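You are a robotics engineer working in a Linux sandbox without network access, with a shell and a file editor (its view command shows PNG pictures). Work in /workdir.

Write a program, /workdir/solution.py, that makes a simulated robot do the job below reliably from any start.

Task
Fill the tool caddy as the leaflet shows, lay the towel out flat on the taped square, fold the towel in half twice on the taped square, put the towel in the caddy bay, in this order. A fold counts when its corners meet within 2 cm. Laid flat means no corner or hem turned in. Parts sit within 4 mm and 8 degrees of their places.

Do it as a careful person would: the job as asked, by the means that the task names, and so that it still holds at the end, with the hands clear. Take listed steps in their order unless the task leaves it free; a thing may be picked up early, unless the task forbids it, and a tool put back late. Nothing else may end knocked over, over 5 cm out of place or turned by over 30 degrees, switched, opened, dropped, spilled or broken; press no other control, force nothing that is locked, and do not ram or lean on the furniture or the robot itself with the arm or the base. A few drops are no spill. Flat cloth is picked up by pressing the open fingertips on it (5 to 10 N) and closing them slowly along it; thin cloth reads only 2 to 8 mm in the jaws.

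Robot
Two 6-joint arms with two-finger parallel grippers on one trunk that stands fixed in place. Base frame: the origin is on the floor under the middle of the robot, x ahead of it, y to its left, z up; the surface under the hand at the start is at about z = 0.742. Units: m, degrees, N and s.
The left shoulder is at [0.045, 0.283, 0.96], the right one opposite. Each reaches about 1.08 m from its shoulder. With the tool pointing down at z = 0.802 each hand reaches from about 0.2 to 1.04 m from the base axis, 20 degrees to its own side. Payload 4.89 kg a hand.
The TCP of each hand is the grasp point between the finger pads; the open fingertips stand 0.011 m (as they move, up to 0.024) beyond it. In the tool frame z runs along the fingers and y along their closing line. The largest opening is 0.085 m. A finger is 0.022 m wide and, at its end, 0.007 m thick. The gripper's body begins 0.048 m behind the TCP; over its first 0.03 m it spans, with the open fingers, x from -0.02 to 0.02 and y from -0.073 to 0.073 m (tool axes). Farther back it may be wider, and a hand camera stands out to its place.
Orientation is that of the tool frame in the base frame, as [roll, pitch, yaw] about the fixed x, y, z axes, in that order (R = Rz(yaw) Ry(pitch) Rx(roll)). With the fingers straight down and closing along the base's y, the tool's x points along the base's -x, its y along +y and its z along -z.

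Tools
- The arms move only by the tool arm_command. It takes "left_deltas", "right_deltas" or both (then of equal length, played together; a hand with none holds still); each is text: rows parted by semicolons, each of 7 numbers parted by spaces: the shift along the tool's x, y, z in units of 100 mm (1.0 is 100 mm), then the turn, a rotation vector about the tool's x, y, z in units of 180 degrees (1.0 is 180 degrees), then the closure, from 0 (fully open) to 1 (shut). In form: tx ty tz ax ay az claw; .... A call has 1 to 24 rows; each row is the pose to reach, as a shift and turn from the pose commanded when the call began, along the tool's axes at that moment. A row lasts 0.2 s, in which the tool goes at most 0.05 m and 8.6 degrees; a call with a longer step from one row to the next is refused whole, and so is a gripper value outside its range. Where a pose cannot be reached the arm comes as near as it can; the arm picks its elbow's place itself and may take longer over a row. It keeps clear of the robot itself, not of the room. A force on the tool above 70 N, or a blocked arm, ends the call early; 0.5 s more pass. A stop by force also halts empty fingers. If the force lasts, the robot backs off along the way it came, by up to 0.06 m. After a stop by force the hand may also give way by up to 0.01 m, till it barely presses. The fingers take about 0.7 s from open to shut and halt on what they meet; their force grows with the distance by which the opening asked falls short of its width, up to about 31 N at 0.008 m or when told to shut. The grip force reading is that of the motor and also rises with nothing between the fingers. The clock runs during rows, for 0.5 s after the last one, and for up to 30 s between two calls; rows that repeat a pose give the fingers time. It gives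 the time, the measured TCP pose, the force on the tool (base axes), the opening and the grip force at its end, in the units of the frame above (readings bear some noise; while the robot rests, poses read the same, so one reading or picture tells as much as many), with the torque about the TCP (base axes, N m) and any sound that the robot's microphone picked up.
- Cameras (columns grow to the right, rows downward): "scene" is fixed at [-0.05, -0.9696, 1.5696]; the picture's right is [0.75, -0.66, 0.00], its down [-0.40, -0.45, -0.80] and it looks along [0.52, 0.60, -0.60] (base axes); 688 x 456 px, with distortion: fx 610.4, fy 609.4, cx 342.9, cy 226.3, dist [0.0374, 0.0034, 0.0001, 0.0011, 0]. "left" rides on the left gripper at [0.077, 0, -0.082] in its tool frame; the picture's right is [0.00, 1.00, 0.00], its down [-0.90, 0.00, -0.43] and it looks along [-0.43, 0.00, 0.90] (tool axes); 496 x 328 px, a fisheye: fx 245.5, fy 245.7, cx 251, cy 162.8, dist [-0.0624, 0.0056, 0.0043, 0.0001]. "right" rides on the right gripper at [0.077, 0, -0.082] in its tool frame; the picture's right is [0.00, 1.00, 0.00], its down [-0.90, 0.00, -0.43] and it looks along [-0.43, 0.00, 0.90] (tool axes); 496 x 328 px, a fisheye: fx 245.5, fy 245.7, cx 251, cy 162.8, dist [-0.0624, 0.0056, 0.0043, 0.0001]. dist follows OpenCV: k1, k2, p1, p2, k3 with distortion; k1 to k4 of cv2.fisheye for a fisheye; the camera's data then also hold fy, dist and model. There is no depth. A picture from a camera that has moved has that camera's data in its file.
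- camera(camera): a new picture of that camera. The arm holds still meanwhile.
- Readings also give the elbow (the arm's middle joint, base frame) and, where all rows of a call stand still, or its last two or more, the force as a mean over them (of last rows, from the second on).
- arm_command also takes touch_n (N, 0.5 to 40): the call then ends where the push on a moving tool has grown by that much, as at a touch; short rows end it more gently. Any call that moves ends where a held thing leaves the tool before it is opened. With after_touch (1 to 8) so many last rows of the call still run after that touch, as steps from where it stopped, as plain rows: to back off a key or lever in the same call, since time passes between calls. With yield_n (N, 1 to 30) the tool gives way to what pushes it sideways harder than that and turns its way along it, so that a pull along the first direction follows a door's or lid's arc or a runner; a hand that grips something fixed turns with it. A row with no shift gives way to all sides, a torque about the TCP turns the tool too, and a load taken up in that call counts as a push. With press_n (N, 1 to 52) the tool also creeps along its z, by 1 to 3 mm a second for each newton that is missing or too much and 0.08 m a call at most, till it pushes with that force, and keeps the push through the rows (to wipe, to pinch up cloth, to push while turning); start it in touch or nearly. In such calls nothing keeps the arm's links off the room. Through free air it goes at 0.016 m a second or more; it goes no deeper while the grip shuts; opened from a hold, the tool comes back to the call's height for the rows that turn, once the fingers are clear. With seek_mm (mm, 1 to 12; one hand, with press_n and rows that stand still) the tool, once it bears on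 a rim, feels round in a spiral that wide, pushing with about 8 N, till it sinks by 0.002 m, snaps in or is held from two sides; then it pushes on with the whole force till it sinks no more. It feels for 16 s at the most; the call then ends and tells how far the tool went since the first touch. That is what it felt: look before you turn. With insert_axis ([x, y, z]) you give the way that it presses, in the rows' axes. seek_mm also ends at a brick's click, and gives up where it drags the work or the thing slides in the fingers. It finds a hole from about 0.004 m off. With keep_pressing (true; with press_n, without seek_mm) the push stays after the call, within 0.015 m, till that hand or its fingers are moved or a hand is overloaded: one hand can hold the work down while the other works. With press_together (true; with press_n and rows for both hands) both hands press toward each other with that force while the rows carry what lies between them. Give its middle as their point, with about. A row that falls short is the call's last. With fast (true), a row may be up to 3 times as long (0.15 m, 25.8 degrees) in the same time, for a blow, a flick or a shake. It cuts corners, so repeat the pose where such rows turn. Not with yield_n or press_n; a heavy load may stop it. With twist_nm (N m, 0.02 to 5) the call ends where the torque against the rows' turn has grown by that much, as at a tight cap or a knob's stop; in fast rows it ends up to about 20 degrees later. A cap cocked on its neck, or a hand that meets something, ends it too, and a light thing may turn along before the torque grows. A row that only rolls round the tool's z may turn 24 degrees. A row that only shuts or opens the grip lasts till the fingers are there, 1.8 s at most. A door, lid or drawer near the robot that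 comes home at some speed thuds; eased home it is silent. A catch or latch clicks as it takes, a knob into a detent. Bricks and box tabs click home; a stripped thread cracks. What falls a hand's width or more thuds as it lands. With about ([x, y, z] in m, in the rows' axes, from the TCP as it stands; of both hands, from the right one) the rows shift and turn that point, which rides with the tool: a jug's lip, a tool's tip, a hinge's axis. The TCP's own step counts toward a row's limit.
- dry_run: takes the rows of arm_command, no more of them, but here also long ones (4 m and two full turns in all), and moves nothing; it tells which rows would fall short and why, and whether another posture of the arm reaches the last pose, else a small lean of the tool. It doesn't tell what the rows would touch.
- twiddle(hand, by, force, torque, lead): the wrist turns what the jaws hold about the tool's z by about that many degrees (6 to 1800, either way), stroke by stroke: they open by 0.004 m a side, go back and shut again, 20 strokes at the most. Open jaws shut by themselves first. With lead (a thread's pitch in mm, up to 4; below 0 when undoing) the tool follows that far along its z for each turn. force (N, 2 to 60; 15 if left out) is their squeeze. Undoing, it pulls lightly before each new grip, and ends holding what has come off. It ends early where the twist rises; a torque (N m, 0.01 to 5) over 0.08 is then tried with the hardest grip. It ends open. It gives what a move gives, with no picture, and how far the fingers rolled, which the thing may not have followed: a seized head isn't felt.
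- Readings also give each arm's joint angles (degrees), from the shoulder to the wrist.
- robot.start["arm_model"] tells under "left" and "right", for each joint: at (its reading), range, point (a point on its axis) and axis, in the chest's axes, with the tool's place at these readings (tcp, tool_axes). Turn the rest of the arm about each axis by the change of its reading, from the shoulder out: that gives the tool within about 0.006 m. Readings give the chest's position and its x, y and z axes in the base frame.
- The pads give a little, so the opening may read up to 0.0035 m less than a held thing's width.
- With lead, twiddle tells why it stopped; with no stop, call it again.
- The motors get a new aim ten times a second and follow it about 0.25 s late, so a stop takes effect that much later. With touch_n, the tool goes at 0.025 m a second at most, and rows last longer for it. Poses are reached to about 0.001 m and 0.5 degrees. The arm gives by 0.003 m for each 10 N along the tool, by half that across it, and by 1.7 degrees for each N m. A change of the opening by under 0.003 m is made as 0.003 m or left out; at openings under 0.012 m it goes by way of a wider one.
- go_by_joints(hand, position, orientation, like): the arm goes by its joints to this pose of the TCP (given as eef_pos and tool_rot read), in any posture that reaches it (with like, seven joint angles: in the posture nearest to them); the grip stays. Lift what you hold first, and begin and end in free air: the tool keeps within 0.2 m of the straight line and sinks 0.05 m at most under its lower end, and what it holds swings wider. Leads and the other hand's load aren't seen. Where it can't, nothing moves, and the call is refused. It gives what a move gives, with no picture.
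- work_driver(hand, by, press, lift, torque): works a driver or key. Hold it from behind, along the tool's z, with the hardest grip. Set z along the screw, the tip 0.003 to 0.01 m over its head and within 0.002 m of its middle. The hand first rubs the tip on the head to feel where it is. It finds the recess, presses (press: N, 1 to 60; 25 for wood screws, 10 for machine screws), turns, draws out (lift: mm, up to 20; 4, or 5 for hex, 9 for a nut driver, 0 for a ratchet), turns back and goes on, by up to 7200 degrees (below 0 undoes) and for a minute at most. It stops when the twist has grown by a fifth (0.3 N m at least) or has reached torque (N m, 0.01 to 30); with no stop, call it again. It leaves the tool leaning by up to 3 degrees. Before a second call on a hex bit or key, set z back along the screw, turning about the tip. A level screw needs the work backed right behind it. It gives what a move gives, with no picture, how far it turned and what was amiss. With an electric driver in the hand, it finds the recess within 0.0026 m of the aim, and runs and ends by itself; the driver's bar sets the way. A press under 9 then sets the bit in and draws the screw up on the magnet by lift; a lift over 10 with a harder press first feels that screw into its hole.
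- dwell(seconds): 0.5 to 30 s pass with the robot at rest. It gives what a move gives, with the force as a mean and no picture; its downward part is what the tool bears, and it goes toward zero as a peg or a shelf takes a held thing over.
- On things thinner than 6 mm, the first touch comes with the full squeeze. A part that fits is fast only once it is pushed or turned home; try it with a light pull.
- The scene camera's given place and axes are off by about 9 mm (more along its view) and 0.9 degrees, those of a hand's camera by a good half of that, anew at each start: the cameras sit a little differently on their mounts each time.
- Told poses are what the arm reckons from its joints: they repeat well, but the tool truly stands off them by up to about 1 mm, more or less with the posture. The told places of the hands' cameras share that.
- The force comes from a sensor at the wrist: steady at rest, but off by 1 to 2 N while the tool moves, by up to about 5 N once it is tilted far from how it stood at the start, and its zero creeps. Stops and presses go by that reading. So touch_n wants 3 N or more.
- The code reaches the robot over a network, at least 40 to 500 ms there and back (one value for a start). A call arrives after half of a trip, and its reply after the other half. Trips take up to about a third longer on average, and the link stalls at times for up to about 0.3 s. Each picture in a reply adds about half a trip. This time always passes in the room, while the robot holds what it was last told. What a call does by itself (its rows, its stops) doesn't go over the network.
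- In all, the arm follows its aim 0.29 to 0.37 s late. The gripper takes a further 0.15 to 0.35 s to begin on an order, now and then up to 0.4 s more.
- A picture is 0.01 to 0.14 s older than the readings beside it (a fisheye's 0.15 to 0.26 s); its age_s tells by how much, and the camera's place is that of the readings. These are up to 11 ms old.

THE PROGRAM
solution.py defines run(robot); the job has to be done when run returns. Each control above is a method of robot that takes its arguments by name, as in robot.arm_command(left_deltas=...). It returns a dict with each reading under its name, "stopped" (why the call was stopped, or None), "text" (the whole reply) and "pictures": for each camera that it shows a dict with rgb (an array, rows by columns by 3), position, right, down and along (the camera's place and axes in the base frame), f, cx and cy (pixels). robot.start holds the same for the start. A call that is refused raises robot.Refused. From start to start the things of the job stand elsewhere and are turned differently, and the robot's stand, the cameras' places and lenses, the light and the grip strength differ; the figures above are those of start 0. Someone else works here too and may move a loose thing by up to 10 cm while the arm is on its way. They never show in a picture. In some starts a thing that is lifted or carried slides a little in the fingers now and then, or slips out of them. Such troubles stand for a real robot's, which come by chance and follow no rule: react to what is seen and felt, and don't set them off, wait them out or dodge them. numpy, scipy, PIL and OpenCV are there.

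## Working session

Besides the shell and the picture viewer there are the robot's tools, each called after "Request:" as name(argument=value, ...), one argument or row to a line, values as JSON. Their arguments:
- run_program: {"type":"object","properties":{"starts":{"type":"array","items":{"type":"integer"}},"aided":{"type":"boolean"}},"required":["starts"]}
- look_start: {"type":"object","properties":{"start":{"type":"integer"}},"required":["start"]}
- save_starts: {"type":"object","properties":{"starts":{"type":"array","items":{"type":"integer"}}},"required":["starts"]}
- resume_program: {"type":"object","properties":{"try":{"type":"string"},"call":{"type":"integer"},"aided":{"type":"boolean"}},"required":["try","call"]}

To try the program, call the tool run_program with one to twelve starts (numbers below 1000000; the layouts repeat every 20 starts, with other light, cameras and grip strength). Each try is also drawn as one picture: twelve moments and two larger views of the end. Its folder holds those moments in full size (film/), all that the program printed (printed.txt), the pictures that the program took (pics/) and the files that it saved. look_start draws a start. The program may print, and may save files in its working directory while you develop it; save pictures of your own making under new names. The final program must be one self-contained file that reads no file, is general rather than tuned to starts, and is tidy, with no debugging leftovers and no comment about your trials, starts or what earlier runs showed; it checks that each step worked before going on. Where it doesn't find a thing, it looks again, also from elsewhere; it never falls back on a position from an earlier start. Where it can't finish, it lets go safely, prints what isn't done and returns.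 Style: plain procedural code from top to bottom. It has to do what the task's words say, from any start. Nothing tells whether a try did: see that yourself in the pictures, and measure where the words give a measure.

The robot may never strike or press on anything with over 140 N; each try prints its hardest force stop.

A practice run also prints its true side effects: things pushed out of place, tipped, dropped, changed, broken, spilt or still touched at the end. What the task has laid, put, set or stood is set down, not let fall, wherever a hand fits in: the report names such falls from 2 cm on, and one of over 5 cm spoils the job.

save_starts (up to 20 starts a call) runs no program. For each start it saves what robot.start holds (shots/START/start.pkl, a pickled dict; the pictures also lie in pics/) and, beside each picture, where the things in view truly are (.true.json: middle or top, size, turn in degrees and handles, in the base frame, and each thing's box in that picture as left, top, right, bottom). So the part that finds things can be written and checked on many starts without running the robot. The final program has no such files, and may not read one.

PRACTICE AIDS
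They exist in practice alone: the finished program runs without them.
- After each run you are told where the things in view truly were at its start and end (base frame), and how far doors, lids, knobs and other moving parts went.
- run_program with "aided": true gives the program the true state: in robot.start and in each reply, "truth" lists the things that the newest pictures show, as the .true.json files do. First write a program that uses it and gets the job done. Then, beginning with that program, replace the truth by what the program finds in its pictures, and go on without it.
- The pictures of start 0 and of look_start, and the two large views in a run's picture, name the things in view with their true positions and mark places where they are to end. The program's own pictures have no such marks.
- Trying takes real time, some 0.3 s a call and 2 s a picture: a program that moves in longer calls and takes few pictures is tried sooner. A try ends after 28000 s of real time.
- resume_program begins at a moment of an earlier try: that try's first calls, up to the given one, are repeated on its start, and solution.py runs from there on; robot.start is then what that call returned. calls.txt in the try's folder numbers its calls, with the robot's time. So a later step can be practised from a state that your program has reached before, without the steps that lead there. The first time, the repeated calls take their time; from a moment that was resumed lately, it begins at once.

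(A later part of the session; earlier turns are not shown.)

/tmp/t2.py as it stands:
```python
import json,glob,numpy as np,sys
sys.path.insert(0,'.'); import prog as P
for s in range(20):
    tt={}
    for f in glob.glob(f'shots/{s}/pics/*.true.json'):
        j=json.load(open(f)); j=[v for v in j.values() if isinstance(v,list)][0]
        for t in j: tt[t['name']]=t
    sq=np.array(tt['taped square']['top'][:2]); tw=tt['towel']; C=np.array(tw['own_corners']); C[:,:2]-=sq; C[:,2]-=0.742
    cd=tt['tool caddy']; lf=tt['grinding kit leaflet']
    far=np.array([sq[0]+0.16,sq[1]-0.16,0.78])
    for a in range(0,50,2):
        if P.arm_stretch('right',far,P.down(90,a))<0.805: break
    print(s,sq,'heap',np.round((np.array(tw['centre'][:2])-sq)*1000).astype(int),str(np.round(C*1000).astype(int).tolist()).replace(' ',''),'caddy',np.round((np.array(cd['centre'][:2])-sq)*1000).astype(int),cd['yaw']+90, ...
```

View /workdir/v/a.png

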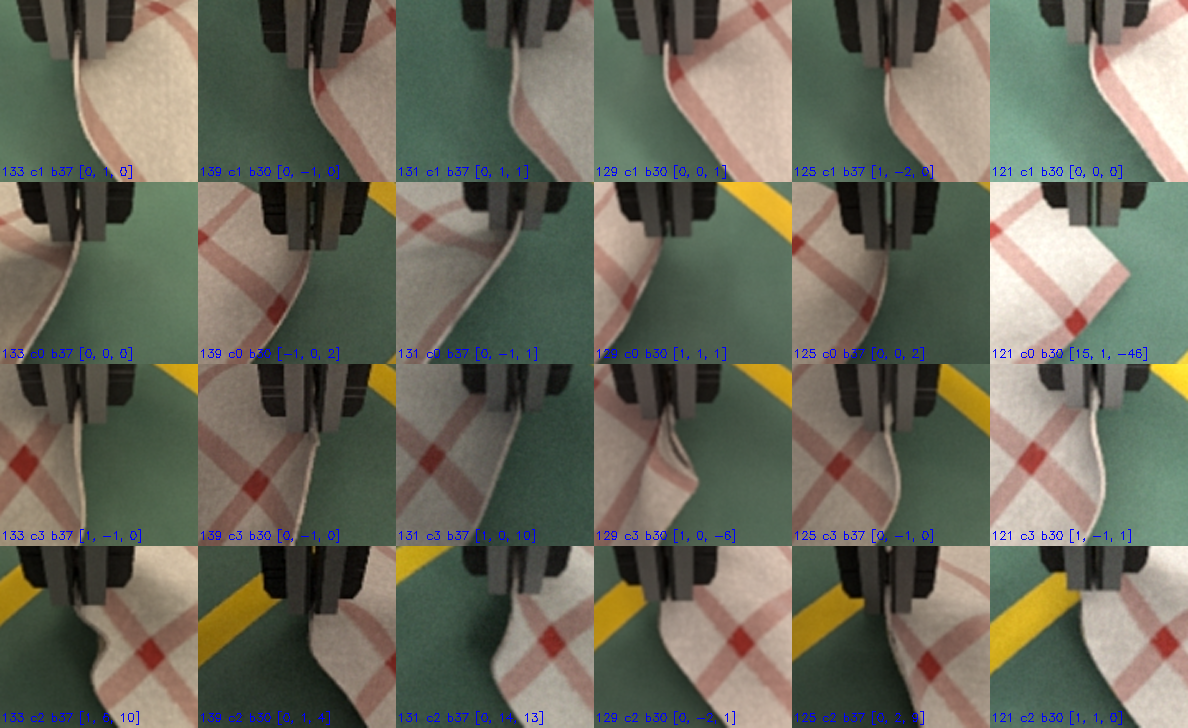

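```bash
cd /workdir; wc -l prog.py solution.py dev/*.py; cat prog.py
```

```text
   915 prog.py
    49 solution.py
    44 dev/ba.py
    19 dev/cal.py
     9 dev/ed.py
    88 dev/exp008.py
    92 dev/exp011.py
    99 dev/exp014.py
    27 dev/hem.py
    12 dev/jaws.py
   168 dev/lib0.py
    16 dev/mont.py
     9 dev/moves.py
    19 dev/off.py
    16 dev/show.py
    22 dev/show2.py
    10 dev/sides.py
     9 dev/sum1.py
    28 dev/t2.py
   152 dev/tw.py
    27 dev/vis0.py
    63 dev/wrap.py
  1893 total
"""Fills the tool caddy, lays the towel flat, folds it twice and puts it in the caddy's bay."""
from itertools import permutations
from types import SimpleNamespace

import cv2
import numpy as np
from scipy.ndimage import gaussian_filter1d, map_coordinates, minimum_filter1d
from scipy.optimize import least_squares
from scipy.spatial.transform import Rotation

# Lengths are in metres and angles in degrees. The place of a thing on the table is (x, y, yaw).
X, Y, Z = np.eye(3)
HANDS = ("left", "right")
TABLE = 0.742
OPEN = 0.085
CAMERA = np.array([0.077, 0.0, -0.082])      # in the tool frame
TABLE_COLOUR = np.array([0.51, 0.685, 0.60])  # where white is (1, 1, 1)

# The caddy's frame lies in the middle of its block; the bay is at -x and the holes run along y.
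BLOCK_TOP = 0.770
BLOCK_SIZE = (0.074, 0.244)
CADDY_MIDDLE, CADDY_SIZE = -0.115, (0.310, 0.250)
BAY_MIDDLE, BAY_SIZE, BAY_FLOOR = -0.152, (0.228, 0.242), 0.746
# The tray's frame lies in its middle; the parts stand along x.
TRAY_SIZE, TRAY_RIM, TRAY_FLOOR = (0.300, 0.085), 0.7545, 0.746
BOWL_RADIUS = 0.0238                          # inside the rim of the mortar and of the sieve
CARRY_HEIGHT = 0.865                          # of a carried part's foot: over the tallest standing part
CELL = 0.0015                                 # of the maps of the table on which the towel is traced
TOWEL = (0.350, 0.290)
PRESS = 7                                     # of the fingertips on cloth, in N
BITE = 0.037                                  # how far from its tip a corner of the towel is pinched
SQUARE, TAPE = 0.458, 0.019                   # the taped square's outer side, and the tape's width

# In the leaflet's order. stand: x on the tray; hole, bore, floor: y, radius and bottom of its hole;
# grip: the TCP's height over its foot; width: what the jaws read; turn: the hand's yaw on the tray;
# colour: of a tall part's shaft (the two bowls have none).
PARTS = [SimpleNamespace(**dict(zip("name colour height stand hole bore floor grip width turn".split(), row))) for row in (
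    ("mortar", None, 0.030, -0.113, 0.0894, 0.0247, 0.760, 0.036, 0.058, 0),
    ("sieve", None, 0.028, -0.040, 0.0218, 0.0228, 0.762, 0.037, 0.050, 0),
    ("pestle", "white", 0.074, 0.018, -0.0304, 0.0108, 0.748, 0.064, 0.014, 0),
    ("brush", "red", 0.102, 0.069, -0.0693, 0.0067, 0.748, 0.064, 0.012, 0),
    ("spatula", "yellow", 0.112, 0.120, -0.1053, 0.0045, 0.748, 0.069, 0.008, 90))]


class Unfinished(Exception):
    """A step could not be done."""


# ---------------------------------------------------------------- geometry

def unit(v):
    return np.asarray(v, float) / np.linalg.norm(v)


def heading(yaw):
    return np.array([np.cos(np.radians(yaw)), np.sin(np.radians(yaw)), 0.0])


def bearing(v):
    return np.degrees(np.arctan2(v[1], v[0]))


def nearest(angle, to, period=360):
    return (angle - to + period / 2) % period - period / 2 + to


def level(p, z):
    return np.array([p[0], p[1], z])


def placed(place, points):
    """Points given in the frame of a thing on the table, in the base frame."""
    return Rotation.from_euler("z", place[2], degrees=True).apply(points) + level(place, 0.0)


def relative(place, points):
    """Points in the base frame, in the frame of a thing on the table."""
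    return Rotation.from_euler("z", -place[2], degrees=True).apply(points - level(place, 0.0))


def down(yaw, pitch=0.0):
    """Fingers down and closing across the heading yaw, the camera behind them; pitch tips them ahead."""
    return Rotation.from_euler("ZY", [yaw, 180 - pitch], degrees=True)


def finger_length(gap):
    """How far the fingertips stand beyond the TCP."""
    return np.interp(gap, [0, 0.02, 0.035, 0.05, 0.06, 0.07, 0.085],
                     [0.024, 0.0238, 0.023, 0.0215, 0.0195, 0.017, 0.012])


def arm_stretch(hand, p, turn):
    """How far the wrist is from the shoulder, in the plane of the arm."""
    side = 1 if hand == "left" else -1
    axis = turn.apply(Z)
    wrist = p - 0.242 * axis - [0.06, 0.42 * side, 0.96]
    azimuth = bearing(wrist) + side * np.degrees(np.arcsin(min(1.0, 0.134 / np.hypot(*wrist[:2]))))
    normal = heading(azimuth + 90)
    wrist = wrist - 0.1 * unit(np.cross(axis, normal))
    return np.linalg.norm(wrist - normal * (wrist @ normal))


def leaned(hand, p, turn, limit=0.80):
    """The orientation turn, leaned away from the shoulder as far as it takes to reach p."""
    axis = unit(np.cross(p - [0.06, 0.42 if hand == "left" else -0.42, 0], Z))
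    for angle in range(0, 60, 2):
        lean = Rotation.from_rotvec(axis * angle, degrees=True) * turn
        if arm_stretch(hand, p, lean) < limit:
            break
    return lean


# ---------------------------------------------------------------- moving

def pose(bot, hand):
    return (np.array(bot.reading[hand + "_eef_pos"]),
            Rotation.from_euler("xyz", bot.reading[hand + "_tool_rot"], degrees=True))


def gap(bot, hand):
    return bot.reading[hand + "_finger_gap"]


def plan_rows(bot, ways, step, rows):
    """Cuts the ways of one or both hands into rows that pass their waypoints at the same moments."""
    paths = {hand: [(*pose(bot, hand), bot.opening[hand])] for hand in ways}
    for k in range(max(map(len, ways.values()))):
        legs, count = {}, rows
        for hand, way in ways.items():
            start = paths[hand][-1]
            given = (*way[min(k, len(way) - 1)], None, None, None)
            p, turn, opening = (old if new is None else new for old, new in zip(start, given))
            legs[hand] = start, p - start[0], (start[1].inv() * turn).as_rotvec(), opening - start[2]
            count = max(count, np.linalg.norm(legs[hand][1]) / step, np.degrees(np.linalg.norm(legs[hand][2])) / 8)
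        count = int(np.ceil(count))
        for hand, ((p, turn, opening), shift, spin, widen) in legs.items():
            paths[hand] += [(p + f * shift, turn * Rotation.from_rotvec(f * spin), opening + f * widen)
                            for f in np.arange(1, count + 1) / count]
    return paths


def move(bot, ways, step=0.045, rows=1, hold=0, **options):
    """Moves the hands through waypoints (TCP place, orientation, opening; None or left out keeps it).

    Returns False where a touch, a force or the arm's reach cut the move short.
    """
    paths = {hand: path + path[-1:] * hold for hand, path in plan_rows(bot, ways, step, rows).items()}
    for first in range(0, len(paths[next(iter(ways))]) - 1, 24):
        deltas = {}
        for hand, path in paths.items():
            origin, back = path[first][0], path[first][1].inv()
            lines = []
            for p, turn, opening in path[first + 1:first + 25]:
                row = [*back.apply(p - origin) * 10, *(back * turn).as_rotvec() / np.pi, np.clip(1 - opening / OPEN, 0, 1)]
                lines.append(" ".join("%.5f" % v for v in row))
                bot.opening[hand] = opening
            deltas[hand + "_deltas"] = ";".join(lines)
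        bot.reading = bot.robot.arm_command(**deltas, **options)
        if bot.reading["stopped"] or "out of reach" in bot.reading["text"]:
            return False
    return True


def travel(bot, ways, **how):
    """A move through free air, which has to arrive."""
    if not move(bot, ways, **how):
        ends = {hand: path[-1][0] for hand, path in plan_rows(bot, ways, 1.0, 1).items()}
        if bot.reading["stopped"] or any(np.linalg.norm(pose(bot, h)[0] - ends[h]) > 0.02 for h in ways):
            raise Unfinished("an arm was stopped on its way")


def hop(bot, hand, p, turn, opening=None, height=0.90):
    """Goes to a pose, staying over height on the way."""
    here, held = pose(bot, hand)
    way = [(p, turn, opening)]
    if p[2] < height:
        way.insert(0, (level(p, height), leaned(hand, level(p, height), turn), opening))
    if here[2] < height - 0.002:
        way.insert(0, (level(here, height), leaned(hand, level(here, height), held)))
    travel(bot, {hand: way})


# ---------------------------------------------------------------- seeing

def project(pic, points):
    """Pixel coordinates (column, row) of points in the base frame."""
    q = (points - pic.position) @ pic.axes.T
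    r = np.hypot(q[..., 0], q[..., 1]) + 1e-12
    angle = np.arctan2(r, q[..., 2])
    scale = angle * np.polyval([*pic.dist[::-1], 1.0], np.minimum(angle, 1.4) ** 2) / r
    return pic.centre + pic.focal * scale[..., None] * q[..., :2]


def sample(pic, image, points):
    uv = project(pic, points)
    return map_coordinates(image, [uv[..., 1], uv[..., 0]], order=1, output=float)


def remounted(pic, error):
    """The picture with its camera shifted (error[:3]) and turned (error[3:], radians) in its own axes."""
    position, axes = pic.told
    return SimpleNamespace(**{**vars(pic), "position": position + error[:3] @ axes,
                              "axes": Rotation.from_rotvec(error[3:]).as_matrix().T @ axes})


def white_balance(rgb):
    """The gains that give the green table top its known colour."""
    pixels = rgb.reshape(-1, 3)
    pixels = pixels[(pixels[:, 1] > 35) & (pixels[:, 1] > pixels[:, 2]) & (pixels[:, 1] < 240)]
    greenness = np.log(pixels[:, 1] / (pixels[:, 0] + 1))
    return TABLE_COLOUR / np.median(pixels[greenness > np.percentile(greenness, 92) - 0.08], axis=0)


def ramp(v, low, high):
    return np.clip((v - low) / (high - low), 0, 1)


def describe(raw, error, gain, tcp, turn, opening):
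    """A hand camera's picture as maps of its colours, and of where the fingers leave the view free."""
    told = np.array(raw["position"]), np.array([raw["right"], raw["down"], raw["along"]])
    pic = remounted(SimpleNamespace(told=told, dist=list(raw["dist"]), centre=np.array([raw["cx"], raw["cy"]]),
                                    focal=np.array([raw["f"], raw["fy"]])), error)
< truncated lines 271-677 >
...cross[:, None]
    rise = gaussian_filter1d(sample(pic, pic.rgb[..., 0] - pic.rgb[..., 2], lines), 2.5, axis=1, order=1, mode="nearest")
    seen += steps[rise.argmax(axis=1), None] * across
    clear = (sample(pic, pic.yellow * pic.free, seen + 0.006 * across) > 0.5) & (sample(pic, pic.green * pic.free, seen - 0.007 * across) > 0.5)
    return pic, seen[clear], points[clear], normals[clear]


def calibrate_left(bot):
    """Finds the taped square and, from its edges seen from several sides, how the left camera sits."""
    for x, y in ((0.56, 0.22), (0.62, 0.12), (0.48, 0.32)):
        square = find_square(look_from(bot, "left", np.array([x, y, 1.22]), 0, -12, OPEN))
        if square is None:
            continue
        sightings = [sight_tape(look_from(bot, "left", placed(square, eye), yaw, pitch), square) for eye, yaw, pitch in (
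            ((-0.02, 0.02, 1.2), 0, -12), ((-0.05, 0.08, 1.12), -70, -5), ((-0.05, -0.03, 1.12), 55, -8),
            ((-0.13, 0.02, 1.06), 0, 8))]
        if min(len(sighting[1]) for sighting in sightings) > 60:
            mount, square, misfit = fit_mount(sightings, square)
            if misfit < 0.6:
                bot.mount["left"], bot.square = mount, square
                return
    raise Unfinished("the taped square was not found")


# ---------------------------------------------------------------- seeing the towel

def towel_outline(pic, region, z, caddy=None):
    """The outline, anticlockwise, of the red-checked thing within a region (place, size) at the height z; or None."""
    ground = grid(*region, CELL, z)
    cloth = sample(pic, (pic.white + pic.red) * pic.free, ground) > 0.5
    if caddy is not None:
        for rim in (TABLE, BLOCK_TOP):
            hiding = pic.position + (ground - pic.position) * (rim - pic.position[2]) / (z - pic.position[2])
            cloth &= ~within(relative(caddy, hiding.reshape(-1, 3)), (CADDY_MIDDLE, 0), np.add(CADDY_SIZE, 0.008)).reshape(cloth.shape)
    count, labels = cv2.connectedComponents(cv2.morphologyEx(cloth.astype(np.uint8), cv2.MORPH_OPEN, np.ones((3, 3))))
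    checks = np.bincount(labels.ravel(), sample(pic, pic.red, ground).ravel(), count)[1:] * CELL ** 2
    if count < 2 or checks.max() < 2e-4:
        return None
    rim = max(cv2.findContours((labels == checks.argmax() + 1).astype(np.uint8), cv2.RETR_EXTERNAL, cv2.CHAIN_APPROX_NONE)[0], key=len)
    return resampled(ground[rim[:, 0, 1], rim[:, 0, 0]])


def fit_sides(outline, yaw=0.0):
    """The corners of the four-sided figure that fits an outline, anticlockwise from the near right one as seen along yaw."""
    yaw = nearest(cv2.minAreaRect(outline[:, :2].astype(np.float32))[2], yaw, 90)
    own = relative((0, 0, yaw), outline)[:, :2]
    own = (own - own.min(axis=0)) / np.ptp(own, axis=0) - 0.5
    lines = []
    for axis, sign in ((0, -1), (1, -1), (0, 1), (1, 1)):
        side = outline[(sign * own[:, axis] > abs(own[:, 1 - axis])) & (abs(own[:, 1 - axis]) < 0.42), :2]
        dx, dy, x, y = cv2.fitLine(side.astype(np.float32), cv2.DIST_L1, 0, 1e-4, 1e-4).ravel()
        lines.append([dy, -dx, dx * y - dy * x])
    corners = np.cross(lines, np.roll(lines, -1, axis=0))
    return np.c_[corners[:, :2] / corners[:, 2:], np.full(4, TABLE)]


def resampled(outline):
    """The outline smoothed, with its points CELL apart."""
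    ring = gaussian_filter1d(outline, 1.0, axis=0, mode="wrap")
    ring = np.r_[ring, ring[:1]]
    run = np.r_[0, np.linalg.norm(np.diff(ring, axis=0), axis=1).cumsum()]
    return np.array([np.interp(np.arange(0, run[-1], CELL), run, v) for v in ring.T]).T


def find_corners(outline):
    """The points of an outline that may be the towel's own corners, in the outline's order.

    Each has its tip, its inward bearing, its place on the outline, how much of the tip is missing, and a score.
    """
    before, after = (np.roll(outline, k, axis=0) - outline for k in (16, -16))
    angles = np.degrees(np.arctan2(np.cross(after, before)[:, 2], np.sum(after * before, axis=1))) % 360
    corners = []
    for i in np.flatnonzero((angles < 130) & (angles == minimum_filter1d(angles, 29, mode="wrap"))):
        arms = [np.take(outline, i + side * np.arange(7, 23), axis=0, mode="wrap") for side in (-1, 1)]
        ways = [unit(arm[8:].mean(axis=0) - arm[:8].mean(axis=0)) for arm in arms]
        bend = sum(np.cross(arm - arm.mean(axis=0), way)[:, 2].std() for arm, way in zip(arms, ways))
        angle = (bearing(ways[0]) - bearing(ways[1])) % 360
        back = np.linalg.lstsq(np.c_[ways[0], -ways[1]], arms[1].mean(axis=0) - arms[0].mean(axis=0), rcond=None)[0]
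        blunt = np.linalg.norm(arms[0].mean(axis=0) + back[0] * ways[0] - outline, axis=1).min()
        corners.append(SimpleNamespace(tip=outline[i], inward=bearing(ways[1]) + angle / 2, index=i, blunt=blunt,
                                       score=1 - abs(angle - 88) / 60 - bend / 0.004 - min(blunt, 0.012) / 0.03))
    return corners


def find_hem(outline):
    """The two corners, one for each hand, that are most likely the ends of one free hem facing away from the robot."""
    best = SimpleNamespace(score=-np.inf)
    for first, second in permutations(find_corners(outline), 2):
        count = (second.index - first.index) % len(outline)
        hem = np.take(outline, first.index + np.arange(count + 1), axis=0, mode="wrap")[:, :2].astype(np.float32)
        hull = cv2.convexHull(hem)
        notch = max(cv2.pointPolygonTest(hull, tuple(map(float, p)), True) for p in hem[::3])
        facing = np.sin(np.radians(bearing(second.tip - first.tip)))
        score = (first.score + second.score + min(facing, 0.5) - notch / 0.03
                 - max(0.23 - count * CELL, count * CELL - 0.30, 0) / 0.06)
        if score > best.score:
            best = SimpleNamespace(ends={"right": first, "left": second}, length=count * CELL, score=score)
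    return best


def park_right(bot):
    """Draws the right hand back toward the robot, then aside."""
    here, turn = pose(bot, "right")
    rest = np.array([0.40, bot.square[1] - 0.58, 1.02])
    if np.linalg.norm(here - rest) > 0.03:
        high = level(here, max(here[2], 0.92))
        back = np.array([min(here[0], max(0.45, bot.square[0] - 0.05)), here[1], high[2]])
        travel(bot, {"right": [(high, leaned("right", high, turn)), (back, down(45)), (rest, down(45), OPEN)]})


def view_towel(bot, middle, height):
    """The towel's outline as seen from above a point; or None."""
    park_right(bot)
    pic = look_from(bot, "left", level(middle, TABLE + height), 0, -12, OPEN)
    return towel_outline(pic, ((*middle[:2], 0), (0.7, 0.7)), TABLE + 0.002, bot.caddy)


def find_towel(bot, around, height):
    """The towel's outline as seen from straight above it. Looks where it is expected, then all over the square."""
    for shift in ((0, 0, 0), None, (-0.12, -0.12, 0), (0.12, 0.12, 0), (0.12, -0.12, 0), (-0.12, 0.12, 0)):
        middle = around if shift is None or not any(shift) else placed(bot.square, shift)
        outline = view_towel(bot, middle, height if shift == (0, 0, 0) else 0.46)
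        for _ in range(3):
            if outline is None:
                break
            seen = (outline.min(axis=0) + outline.max(axis=0)) / 2
            if np.linalg.norm((seen - middle)[:2]) < 0.035:
                return outline
            middle, outline = seen, view_towel(bot, seen, height)
    raise Unfinished("the towel was not found")


# ---------------------------------------------------------------- handling cloth

def tips(hand, point, turn, opening=0.0):
    """The waypoint that has the fingertips on both sides of point, pitched no more than the reach demands."""
    def stretch(turn):
        return arm_stretch(hand, point - 0.022 * turn.apply(Z), turn)

    for angle in range(0, 46, 2):
        pitched = min((turn * Rotation.from_euler("y", side * angle, degrees=True) for side in (1, -1)), key=stretch)
        if stretch(pitched) < 0.803:
            break
    low = 0.011 * abs(pitched.apply(X)[2]) + (opening / 2 + 0.007) * abs(pitched.apply(Y)[2])
    return point - finger_length(opening) * pitched.apply(Z) + low * Z, pitched, opening


def fingertips(bot, hand):
    tcp, turn = pose(bot, hand)
    return tcp + finger_length(gap(bot, hand)) * turn.apply(Z)


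def rise(bot, hands, height):
    """Lifts the hands straight up till their fingertips are that far over the table."""
    ways = {}
    for hand in hands:
        tcp, turn = pose(bot, hand)
        tcp[2] = max(tcp[2], TABLE + height + 0.024)
        ways[hand] = [(tcp, leaned(hand, tcp, turn, 0.812))]
    travel(bot, ways, step=0.03)


def load(bot, hand):
    """The force on a hand along its fingers, and the torque about the line between its fingertips' middles."""
    turn = pose(bot, hand)[1]
    force, torque = (turn.inv().apply(bot.reading[hand + name]) for name in ("_ft_force", "_torque"))
    return np.array([force[2], torque[0] + 0.022 * force[1]])


def press_evenly(bot, hands, span):
    """Presses the open fingertips down, rolling each hand until both of them bear."""
    idle = {hand: load(bot, hand) for hand in hands}
    rolls = dict.fromkeys(hands, 0.0)
    for _ in range(7):
        move(bot, {hand: [(None, pose(bot, hand)[1] * Rotation.from_euler("x", rolls[hand], degrees=True))]
                   for hand in hands}, hold=2, press_n=PRESS)
        for hand in hands:
            force, torque = load(bot, hand) - idle[hand]
            uneven = np.clip(torque / (max(-force, 4.0) * span / 2), -1, 1)
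            if abs(uneven) < 0.5:
                rolls[hand] = 0.0
            else:
                rolls[hand] = np.clip(2 * rolls[hand], -1.6, 1.6) if uneven * rolls[hand] > 0 else 0.4 * uneven
        if not any(rolls.values()):
            return


def hover(bot, spots, opening):
    """Brings the open fingers over spots: hand -> (point between the fingertips, yaw)."""
    rise(bot, spots, 0.10)
    ways = {}
    for hand, (point, yaw) in spots.items():
        way = [tips(hand, level(point, z), down(yaw), opening) for z in (0.91 if hand == "right" else 0.85, point[2] + 0.06)]
        ways[hand] = way
    travel(bot, ways)


def pinch(bot, spots, opening, drifts):
    """Presses the hovering fingers on the cloth and closes them while the hands drift. Gives what the jaws read."""
    move(bot, {hand: [tips(hand, point + z * Z, down(yaw), opening) for z in (0.03, 0.012, 0.005, 0.003)]
               for hand, (point, yaw) in spots.items()}, hold=3)
    press_evenly(bot, spots, opening + 0.007)
    move(bot, {hand: [(pose(bot, hand)[0] + drifts[hand], None, 0.0)] for hand in spots},
         rows=int(opening / 0.007), hold=4, press_n=PRESS)
    return {hand: gap(bot, hand) for hand in spots}


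def holds_cloth(bot, hands):
    return all(bot.opening[hand] == 0 and gap(bot, hand) > 0.0008 for hand in hands)


def stroke_out(bot, grips, length):
    """Lets go of cloth and smooths it out with the trailing finger. grips: hand -> (bearing of the stroke, yaw)."""
    starts = {hand: level(fingertips(bot, hand), TABLE + 0.006) for hand in grips}
    move(bot, {hand: [(None, None, 0.015)] for hand in grips})
    move(bot, {hand: [tips(hand, starts[hand] + (run + 0.0275) * heading(way), down(yaw), 0.055) for run in (-0.005, length)]
               for hand, (way, yaw) in grips.items()}, step=0.008)
    rise(bot, grips, 0.06)


def pull_corner(bot, corner, shift):
    """Lifts the cloth behind a corner, so that the tip hangs free, and lays it down further on, tip outward."""
    inward, yaw = heading(corner.inward), nearest(corner.inward - 90, 0, 180)
    spots = {"left": (level(corner.tip + 0.062 * inward, TABLE + 0.002), yaw)}
    hover(bot, spots, 0.05)
    pinch(bot, spots, 0.05, {"left": 0.0})
    start = spots["left"][0]
    way = [start + 0.09 * Z, start + shift - 0.05 * inward + 0.08 * Z, start + shift + 0.015 * Z]
    move(bot, {"left": [tips("left", point, down(yaw)) for point in way]}, step=0.02)
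    move(bot, {"left": [(None, None, 0.014), (None, None, 0.03)]}, rows=3)
    rise(bot, ["left"], 0.06)


def spread(bot, corners, middle):
    """Lifts the towel by two neighbouring corners, pulls their hem taut and lays the towel out around middle."""
    ends = {"left": (45, -45), "right": (-45, 45)}
    yaws = {hand: ends[hand][1] + nearest(corner.inward + 180 - ends[hand][0], 0) for hand, corner in corners.items()}
    opening, missed = BITE + 0.02, HANDS
    for deeper in (0.0, 0.005):
        spots = {hand: (level(corners[hand].tip + (BITE + deeper - opening / 2) * heading(corners[hand].inward), TABLE),
                        yaws[hand]) for hand in missed}
        hover(bot, spots, opening)
        pinch(bot, spots, opening, {hand: opening / 2 * heading(corners[hand].inward) for hand in missed})
        missed = [hand for hand in missed if not holds_cloth(bot, [hand])]
        if not missed:
            break
    if not missed:
        rise(bot, HANDS, 0.07)
    if not holds_cloth(bot, HANDS):
        stroke_out(bot, {hand: (corners[hand].inward + 180, yaws[hand]) for hand in HANDS}, BITE)
        return

    def apart(points, width):
        return {hand: [tips(hand, point + side * width / 2 * Y, down(ends[hand][1])) for point in points]
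                for hand, side in zip(HANDS, (1, -1))}

    high = np.array([max(middle[0] - 0.11, 0.40), middle[1], TABLE + 0.36])
    end = level(middle + (TOWEL[0] / 2 - 0.7 * BITE) * X, TABLE + 0.021)
    move(bot, apart([high], 0.22), step=0.04, hold=1)
    move(bot, apart([high], 0.31), step=0.005, touch_n=3.5)
    width = np.linalg.norm(fingertips(bot, "left") - fingertips(bot, "right")) - 0.012
    move(bot, apart([high - 0.04 * X, high + 0.02 * X - 0.06 * Z, end - 0.03 * X + 0.025 * Z, end], width), step=0.03)
    stroke_out(bot, ends, BITE)


def fold(bot, spots, opening, way, half, ends, drag):
    """Pinches the towel on its middle line, lifts it till both halves hang, and lays them down together along way."""
    hover(bot, spots, opening)
    pinch(bot, spots, opening, dict.fromkeys(spots, 0.0))
    top = (half + 0.025) * Z
    move(bot, {hand: [tips(hand, p, down(yaw)) for p in (point + 0.06 * Z, point + top, ends[hand] - (half + drag + 0.008) * way + top)]
               for hand, (point, yaw) in spots.items()}, step=0.025, hold=4)
    move(bot, {hand: [tips(hand, p, down(yaw)) for p in (ends[hand] - drag * way + 0.021 * Z, ends[hand] + 0.011 * Z)]
               for hand, (_, yaw) in spots.items()}, step=0.02)
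    move(bot, {hand: [(None, None, 0.014), (pose(bot, hand)[0] + 0.035 * way, None, 0.05)] for hand in spots}, rows=4, hold=1)
    rise(bot, spots, 0.06)


def start(robot):
    return SimpleNamespace(robot=robot, reading=robot.start, gain={}, opening={hand: OPEN for hand in HANDS},
                           mount={hand: np.zeros(6) for hand in HANDS})


def run(robot):
    bot = start(robot)
    hop(bot, "left", np.array([0.45, 0.45, 1.05]), down(0))
    fill_caddy(bot)
```

```bash
cd /workdir; cat dev/wrap.py; cat dev/t2.py; cat solution.py; cat dev/ed.py; cat dev/res.sh; cat dev/show2.py
```

```text
"""dev harness: logs calls, saves pictures with truth."""
import sys, pickle, time, builtins, traceback, os, shutil, inspect
sys.path.insert(0,'/workdir')
import numpy as np
import prog as P
D={'n':0,'calls':0,'t0':time.time(),'truth':{},'bot':None}
def log(*a):
    with open('log.txt','a') as f: builtins.print(*a,file=f)
def res(*a):
    with open('res.txt','a') as f: builtins.print(*a,file=f)
    log('##',*a)
SKIP=('move','travel','hop','look','look_from','arm_command','camera','where','f','<lambda>','<module>','wrapped','carry_part','rise','view_towel','<dictcomp>','spy')
def where():
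    fr=sys._getframe(1)
    while fr and (fr.f_code.co_name in SKIP or fr.f_code.co_filename.endswith('wrap.py')): fr=fr.f_back
    part=fr.f_locals.get('part') if fr else None
    return (fr.f_code.co_name if fr else '?')+('-'+part.name if hasattr(part,'name') else '')
def short(v):
    if isinstance(v,np.ndarray): return str(np.round(v,4).tolist()).replace(' ','') if v.size<13 else 'arr%s'%(v.shape,)
    if isinstance(v,(tuple,list)): return '('+','.join(short(x) for x in v[:8])+')'
    if isinstance(v,(float,np.floating)): return '%.4f'%v
    if isinstance(v,dict): return v.get('name') or '{'+','.join('%s:%s'%(k,short(x)) for k,x in v.items())+'}'
    if hasattr(v,'__dict__'): return 'ns'
    return str(v)[:60]
class Proxy:
    def __init__(s,robot): s.r=robot; s.start=robot.start; s.Refused=robot.Refused; s.note(robot.start)
    def note(s,r):
        for t in r.get('truth') or []: D['truth'][t['name']]=t
    def arm_command(s,**kw):
        r=s.r.arm_command(**kw); D['calls']+=1
        hs=[h for h in P.HANDS if h+'_deltas' in kw]
        extra=[l[:170] for l in r['text'].split('\n') if l and not l.startswith(('clock','left_','right_','chest','left joints','right joints'))]
        log('%3d %6.1f %4.0f %-18s'%(D['calls'],r['clock'],time.time()-D['t0'],where()),' | '.join('%s %s F%s%s gap %.4f g%.0f'%(h[0],r[h+'_eef_pos'],r[h+'_ft_force'],' T%s R%s'%(r[h+'_torque'],r[h+'_tool_rot']) if 'press_n' in kw or D.get('torque') else '',r[h+'_finger_gap'],r[h+'_grasp_force']) for h in hs).replace(', ',','),{k:v for k,v in kw.items() if 'deltas' not in k} or '',extra or '')
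        return r
    def dwell(s,**kw): D['calls']+=1; return s.r.dwell(**kw)
    def dry_run(s,**kw): D['calls']+=1; return s.r.dry_run(**kw)
    def go_by_joints(s,**kw): D['calls']+=1; return s.r.go_by_joints(**kw)
    def camera(s,camera):
        r=s.r.camera(camera=camera); D['calls']+=1; D['n']+=1; s.note(r); bot=D['bot']; tag=D.pop('tag',None) or where()
        d=dict(pic=r['pictures'][camera],truth=r.get('truth'),r={k:v for k,v in bot.reading.items() if k not in('pictures','truth','arm_model')},tag=tag,cam=camera)
        if camera in bot.gain: d.update(gain=bot.gain[camera],mount=bot.mount[camera])
        pickle.dump(d,open('p%03d_%s_%s.pkl'%(D['n'],camera,tag),'wb'))
        log('%3d   pic %d %s %s'%(D['calls'],D['n'],camera,tag))
        return r
def watch(*names):
    for name in names:
        def make(fn,name):
            def wrapped(*a,**k):
                v=fn(*a,**k); log('      %s(%s) -> %s'%(name,','.join(x.name for x in a if hasattr(x,'name')),short(v))); return v
            return wrapped
        setattr(P,name,make(getattr(P,name),name))
def begin(robot):
    shutil.copy('/workdir/prog.py','prog_used.py')
    D['bot']=bot=P.start(Proxy(robot)); return bot
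def truth(name): return D['truth'].get(name)
def guarded(fn,*a):
    try: fn(*a); return True
    except Exception as e:
        log(traceback.format_exc()); res('FAILED',repr(e)[:200]); return False
def ticket(tag):
    for k in range(100):
        try: os.close(os.open(f'/tmp/ticket_{tag}_{k}',os.O_CREAT|os.O_EXCL)); return k
        except FileExistsError: pass
"""dev helpers for the towel code in prog.py"""
import sys; sys.path.insert(0,'/workdir/dev')
from wrap import *
from prog import *
def corners(): return np.array(truth('towel')['own_corners'])
def mm(v): return str(np.round(np.array(v)*1000).astype(int).tolist()).replace(' ','')
def rel(i,j): K=corners(); return '%d-%d:%s'%(i,j,mm(K[i]-K[j]))
def spreadof(): K=corners(); return int(1000*max(np.linalg.norm(a-b) for a in K for b in K))
def state():
    t=truth('towel'); C=corners(); d=lambda i,j:int(1000*np.linalg.norm(C[i]-C[j]))
    return '01:%d 12:%d 23:%d 03:%d z%s open %.2f top %d'%(d(0,1),d(1,2),d(2,3),d(0,3),mm(C[:,2]-TABLE),t['lies_open'],1000*(t['top_z']-TABLE))
def rels(b=1): return ' '.join(rel(i,b) for i in range(4) if i!=b)+' top %d SPREAD %d'%(1000*(truth('towel')['top_z']-TABLE),spreadof())
def peek(bot,tag='peek'): D['tag']=tag; look(bot,'left')
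def tcaddy():
    t=truth('tool caddy'); a=t['yaw']+90; return np.r_[(np.array(t['centre'])+0.115*heading(a))[:2],a]
def seen(bot,tag,c,h): D['tag']=tag; return P.find_towel(bot,c,h)
def spy_pinch():
    """logs how far the corners moved in each pinch"""
    orig=P.pinch
    def spy(bot,spots,opening,drifts):
        K=corners(); g=orig(bot,spots,opening,drifts); msg=' '.join('%s%.1f'%(h[0],1000*g[h]) for h in g)
        if D.get('spy'): peek(bot,'pinched'); msg+=' moved '+mm((corners()-K)[:,:2])
        res('   pinch',msg); return g
    P.pinch=spy
def resume(robot,square,caddy=None):
    bot=begin(robot); bot.square=np.array(square,float); bot.caddy=caddy
    for h in HANDS: bot.opening[h]=0.0 if gap(bot,h)<0.009 else min(OPEN,gap(bot,h))
    return bot
import sys; sys.path.insert(0,'/workdir/dev')
from t2 import *
import json
MODES=['stroke','drop35','drop20','touch','touchpat','drop50','back','drop35pat']
def release(bot,grips,mode,bite):
    """grips: hand -> (outward bearing, yaw); the hands are 0.05 over their places"""
    S={h:level(fingertips(bot,h),TABLE) for h in grips}
    at=lambda h,d,z,g:tips(h,S[h]+heading(grips[h][0])*(d+g/2)+z*Z,down(grips[h][1]),g)
    go=lambda W,**k:move(bot,{h:[at(h,*w) for w in W] for h in grips},**k)
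    if mode=='stroke':
        go([(0.005,0.021,0)],step=0.02); P.stroke_out(bot,grips,bite); return
    if mode=='back':
        go([(0.015,0.012,0),(0.005,0.004,0)],step=0.01); go([(0.005,0.004,0.045)],rows=4,hold=1)
    elif mode.startswith('drop'):
        z=int(mode[4:6])/1000; go([(0.005,z,0)],step=0.02); go([(0.005,z,0.05)],hold=3)
    else:
        go([(0.007,0.02,0),(0.008,0.003,0)],step=0.01); move(bot,{h:[()] for h in grips},rows=3,press_n=4); go([(0.008,0.001,0.045)],rows=5,hold=1)
    if mode.endswith('pat'):
        go([(0.005,0.035,0.045),(0.017,0.035,0.045),(0.017,0.003,0.045)],step=0.01); move(bot,{h:[()] for h in grips},rows=2,press_n=5)
    rise(bot,grips,0.06)
def short_(K,i):
    """how far corner i lies from where the others put it"""
    a,b,o=K[(i+1)%4],K[(i-1)%4],K[(i+2)%4]; return a+b-o-K[i]
def job(bot):
    k=ticket('j'); res(k)
    hop(bot,'right',np.array([0.40,-0.40,1.05]),down(45))
    calibrate_left(bot); sq=level(bot.square,TABLE); bot.caddy=tcaddy(); mid=sq+[0,0.0,0]
    o=seen(bot,'heap',sq-[0.07,0.06,0],0.35); hem=find_hem(o)
    orig=P.stroke_out; mode=MODES[1+k%7]
    def other(bot,grips,length):
        P.stroke_out=orig; rise(bot,HANDS,0.05); release(bot,grips,mode,0.037)
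    P.stroke_out=other
    P.spread(bot,hem.ends,mid)
    seen(bot,'flat',mid,0.45); res('lay',mode,state())
    if truth('towel')['lies_open']<0.93: return
    for n,i in enumerate((1,0,3,2,1,3,0,2,1,3,1,3)):
        K=corners(); mode=MODES[(k+n*3+n//8)%8]; bite=(0.037,0.030,0.045)[(k+n//4)%3]
        a,b=K[(i+1)%4]-K[i],K[(i-1)%4]-K[i]; u=unit((unit(a)+unit(b))*[1,1,0]); before=[np.linalg.norm((K[(i+2)%4]-K[i])[:2]),K[i][2]-TABLE]
        yaw=nearest(bearing(u)-90,0,180); op=bite+0.02
        spots={'left':(level(K[i],TABLE)+u*(bite-op/2),yaw)}
        P.hover(bot,spots,op); g=P.pinch(bot,spots,op,{'left':u*op/2})['left']; p=level(fingertips(bot,'left'),TABLE)
        ok=move(bot,{'left':[tips('left',p+0.03*Z,down(yaw)),tips('left',p-u*0.015+0.05*Z,down(yaw))]},step=0.02,hold=1)
        peek(bot,'held%d'%n); f=fingertips(bot,'left'); v=np.cross(Z,-u); frame=np.array([-u,v,Z]); held=frame@(corners()[i]-f); g2=gap(bot,'left')
        release(bot,{'left':(bearing(-u),yaw)},mode,bite)
        peek(bot,'left%d'%n); K=corners()
        rec=dict(k=k,n=n,i=i,mode=mode,bite=bite,g=g,g2=g2,ok=ok,before=before,held=held.tolist(),end=(frame@(K[i]-level(f,TABLE))).tolist(),diag=np.linalg.norm((K[(i+2)%4]-K[i])[:2]),top=truth('towel')['top_z']-TABLE,open=truth('towel')['lies_open'])
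        open('rec.jsonl','a').write(json.dumps(rec)+'\n')
def run(robot):
    guarded(job,begin(robot))
"""tiny editing helpers: from ed import *; rep(a,b); between(a,b,new); save()"""
S={'s':open('/workdir/prog.py').read()}
def rep(a,b):
    assert a in S['s'],a
    S['s']=S['s'].replace(a,b)
def between(a,b,new):
    s=S['s']; i=s.index(a); j=s.index(b,i+1) if b else len(s); S['s']=s[:i]+new+s[j:]
def save():
    compile(S['s'],'prog.py','exec'); open('/workdir/prog.py','w').write(S['s'])
for f in $(ls runs/$1_start*/res.txt); do echo "$(head -1 $f | cut -d' ' -f1) $f"; done | sort -n | while read k f; do echo "[$(echo $f | sed 's/.*start//;s/\/.*//')] $(cat $f)"; done
import sys; sys.path.insert(0,'/workdir/dev')
from off import *
import re
# show2.py half cols px runglob:tag[:index] ...
half=float(sys.argv[1]); cols=int(sys.argv[2]); px=int(sys.argv[3]); ims=[]
for a in sys.argv[4:]:
    run,tag,*ix=a.split(':')
    for dr in sorted(glob.glob('/workdir/runs/'+run),key=lambda s:int(s.split('start')[1])):
        ds=load(dr.split('/')[-1],tag)
        if ix and ds: ds=[ds[int(ix[0])]]
        for d in ds:
            p=desc(d); t=T(d,'towel') if d['truth'] else None
            c=t['centre'] if t else p.position
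            g=P.grid((c[0],c[1],180),(2*half,2*half),2*half/px,P.TABLE+0.003)
            im=(np.stack([P.sample(p,p.rgb[...,k],g) for k in (2,1,0)],-1)*210).clip(0,255).astype(np.uint8).copy()
            for i,q in enumerate(np.array(t['own_corners']) if t else []):
                q=p.position+(q-p.position)*(P.TABLE+0.003-p.position[2])/(q[2]-p.position[2])
                uv=(int((half-(q[1]-c[1]))*px/2/half),int((half-(q[0]-c[0]))*px/2/half)); cv2.circle(im,uv,2,(255,0,0),-1); cv2.putText(im,str(i),(uv[0]+3,uv[1]+12),0,0.4,(255,0,0),1)
            cv2.putText(im,dr.split('start')[1]+' '+tag,(3,12),0,0.45,(0,0,0),1); ims.append(im)
import os
if os.path.exists('/workdir/v/a.png'): os.remove('/workdir/v/a.png')
mont(ims,'/workdir/v/a.png',cols,1)
```

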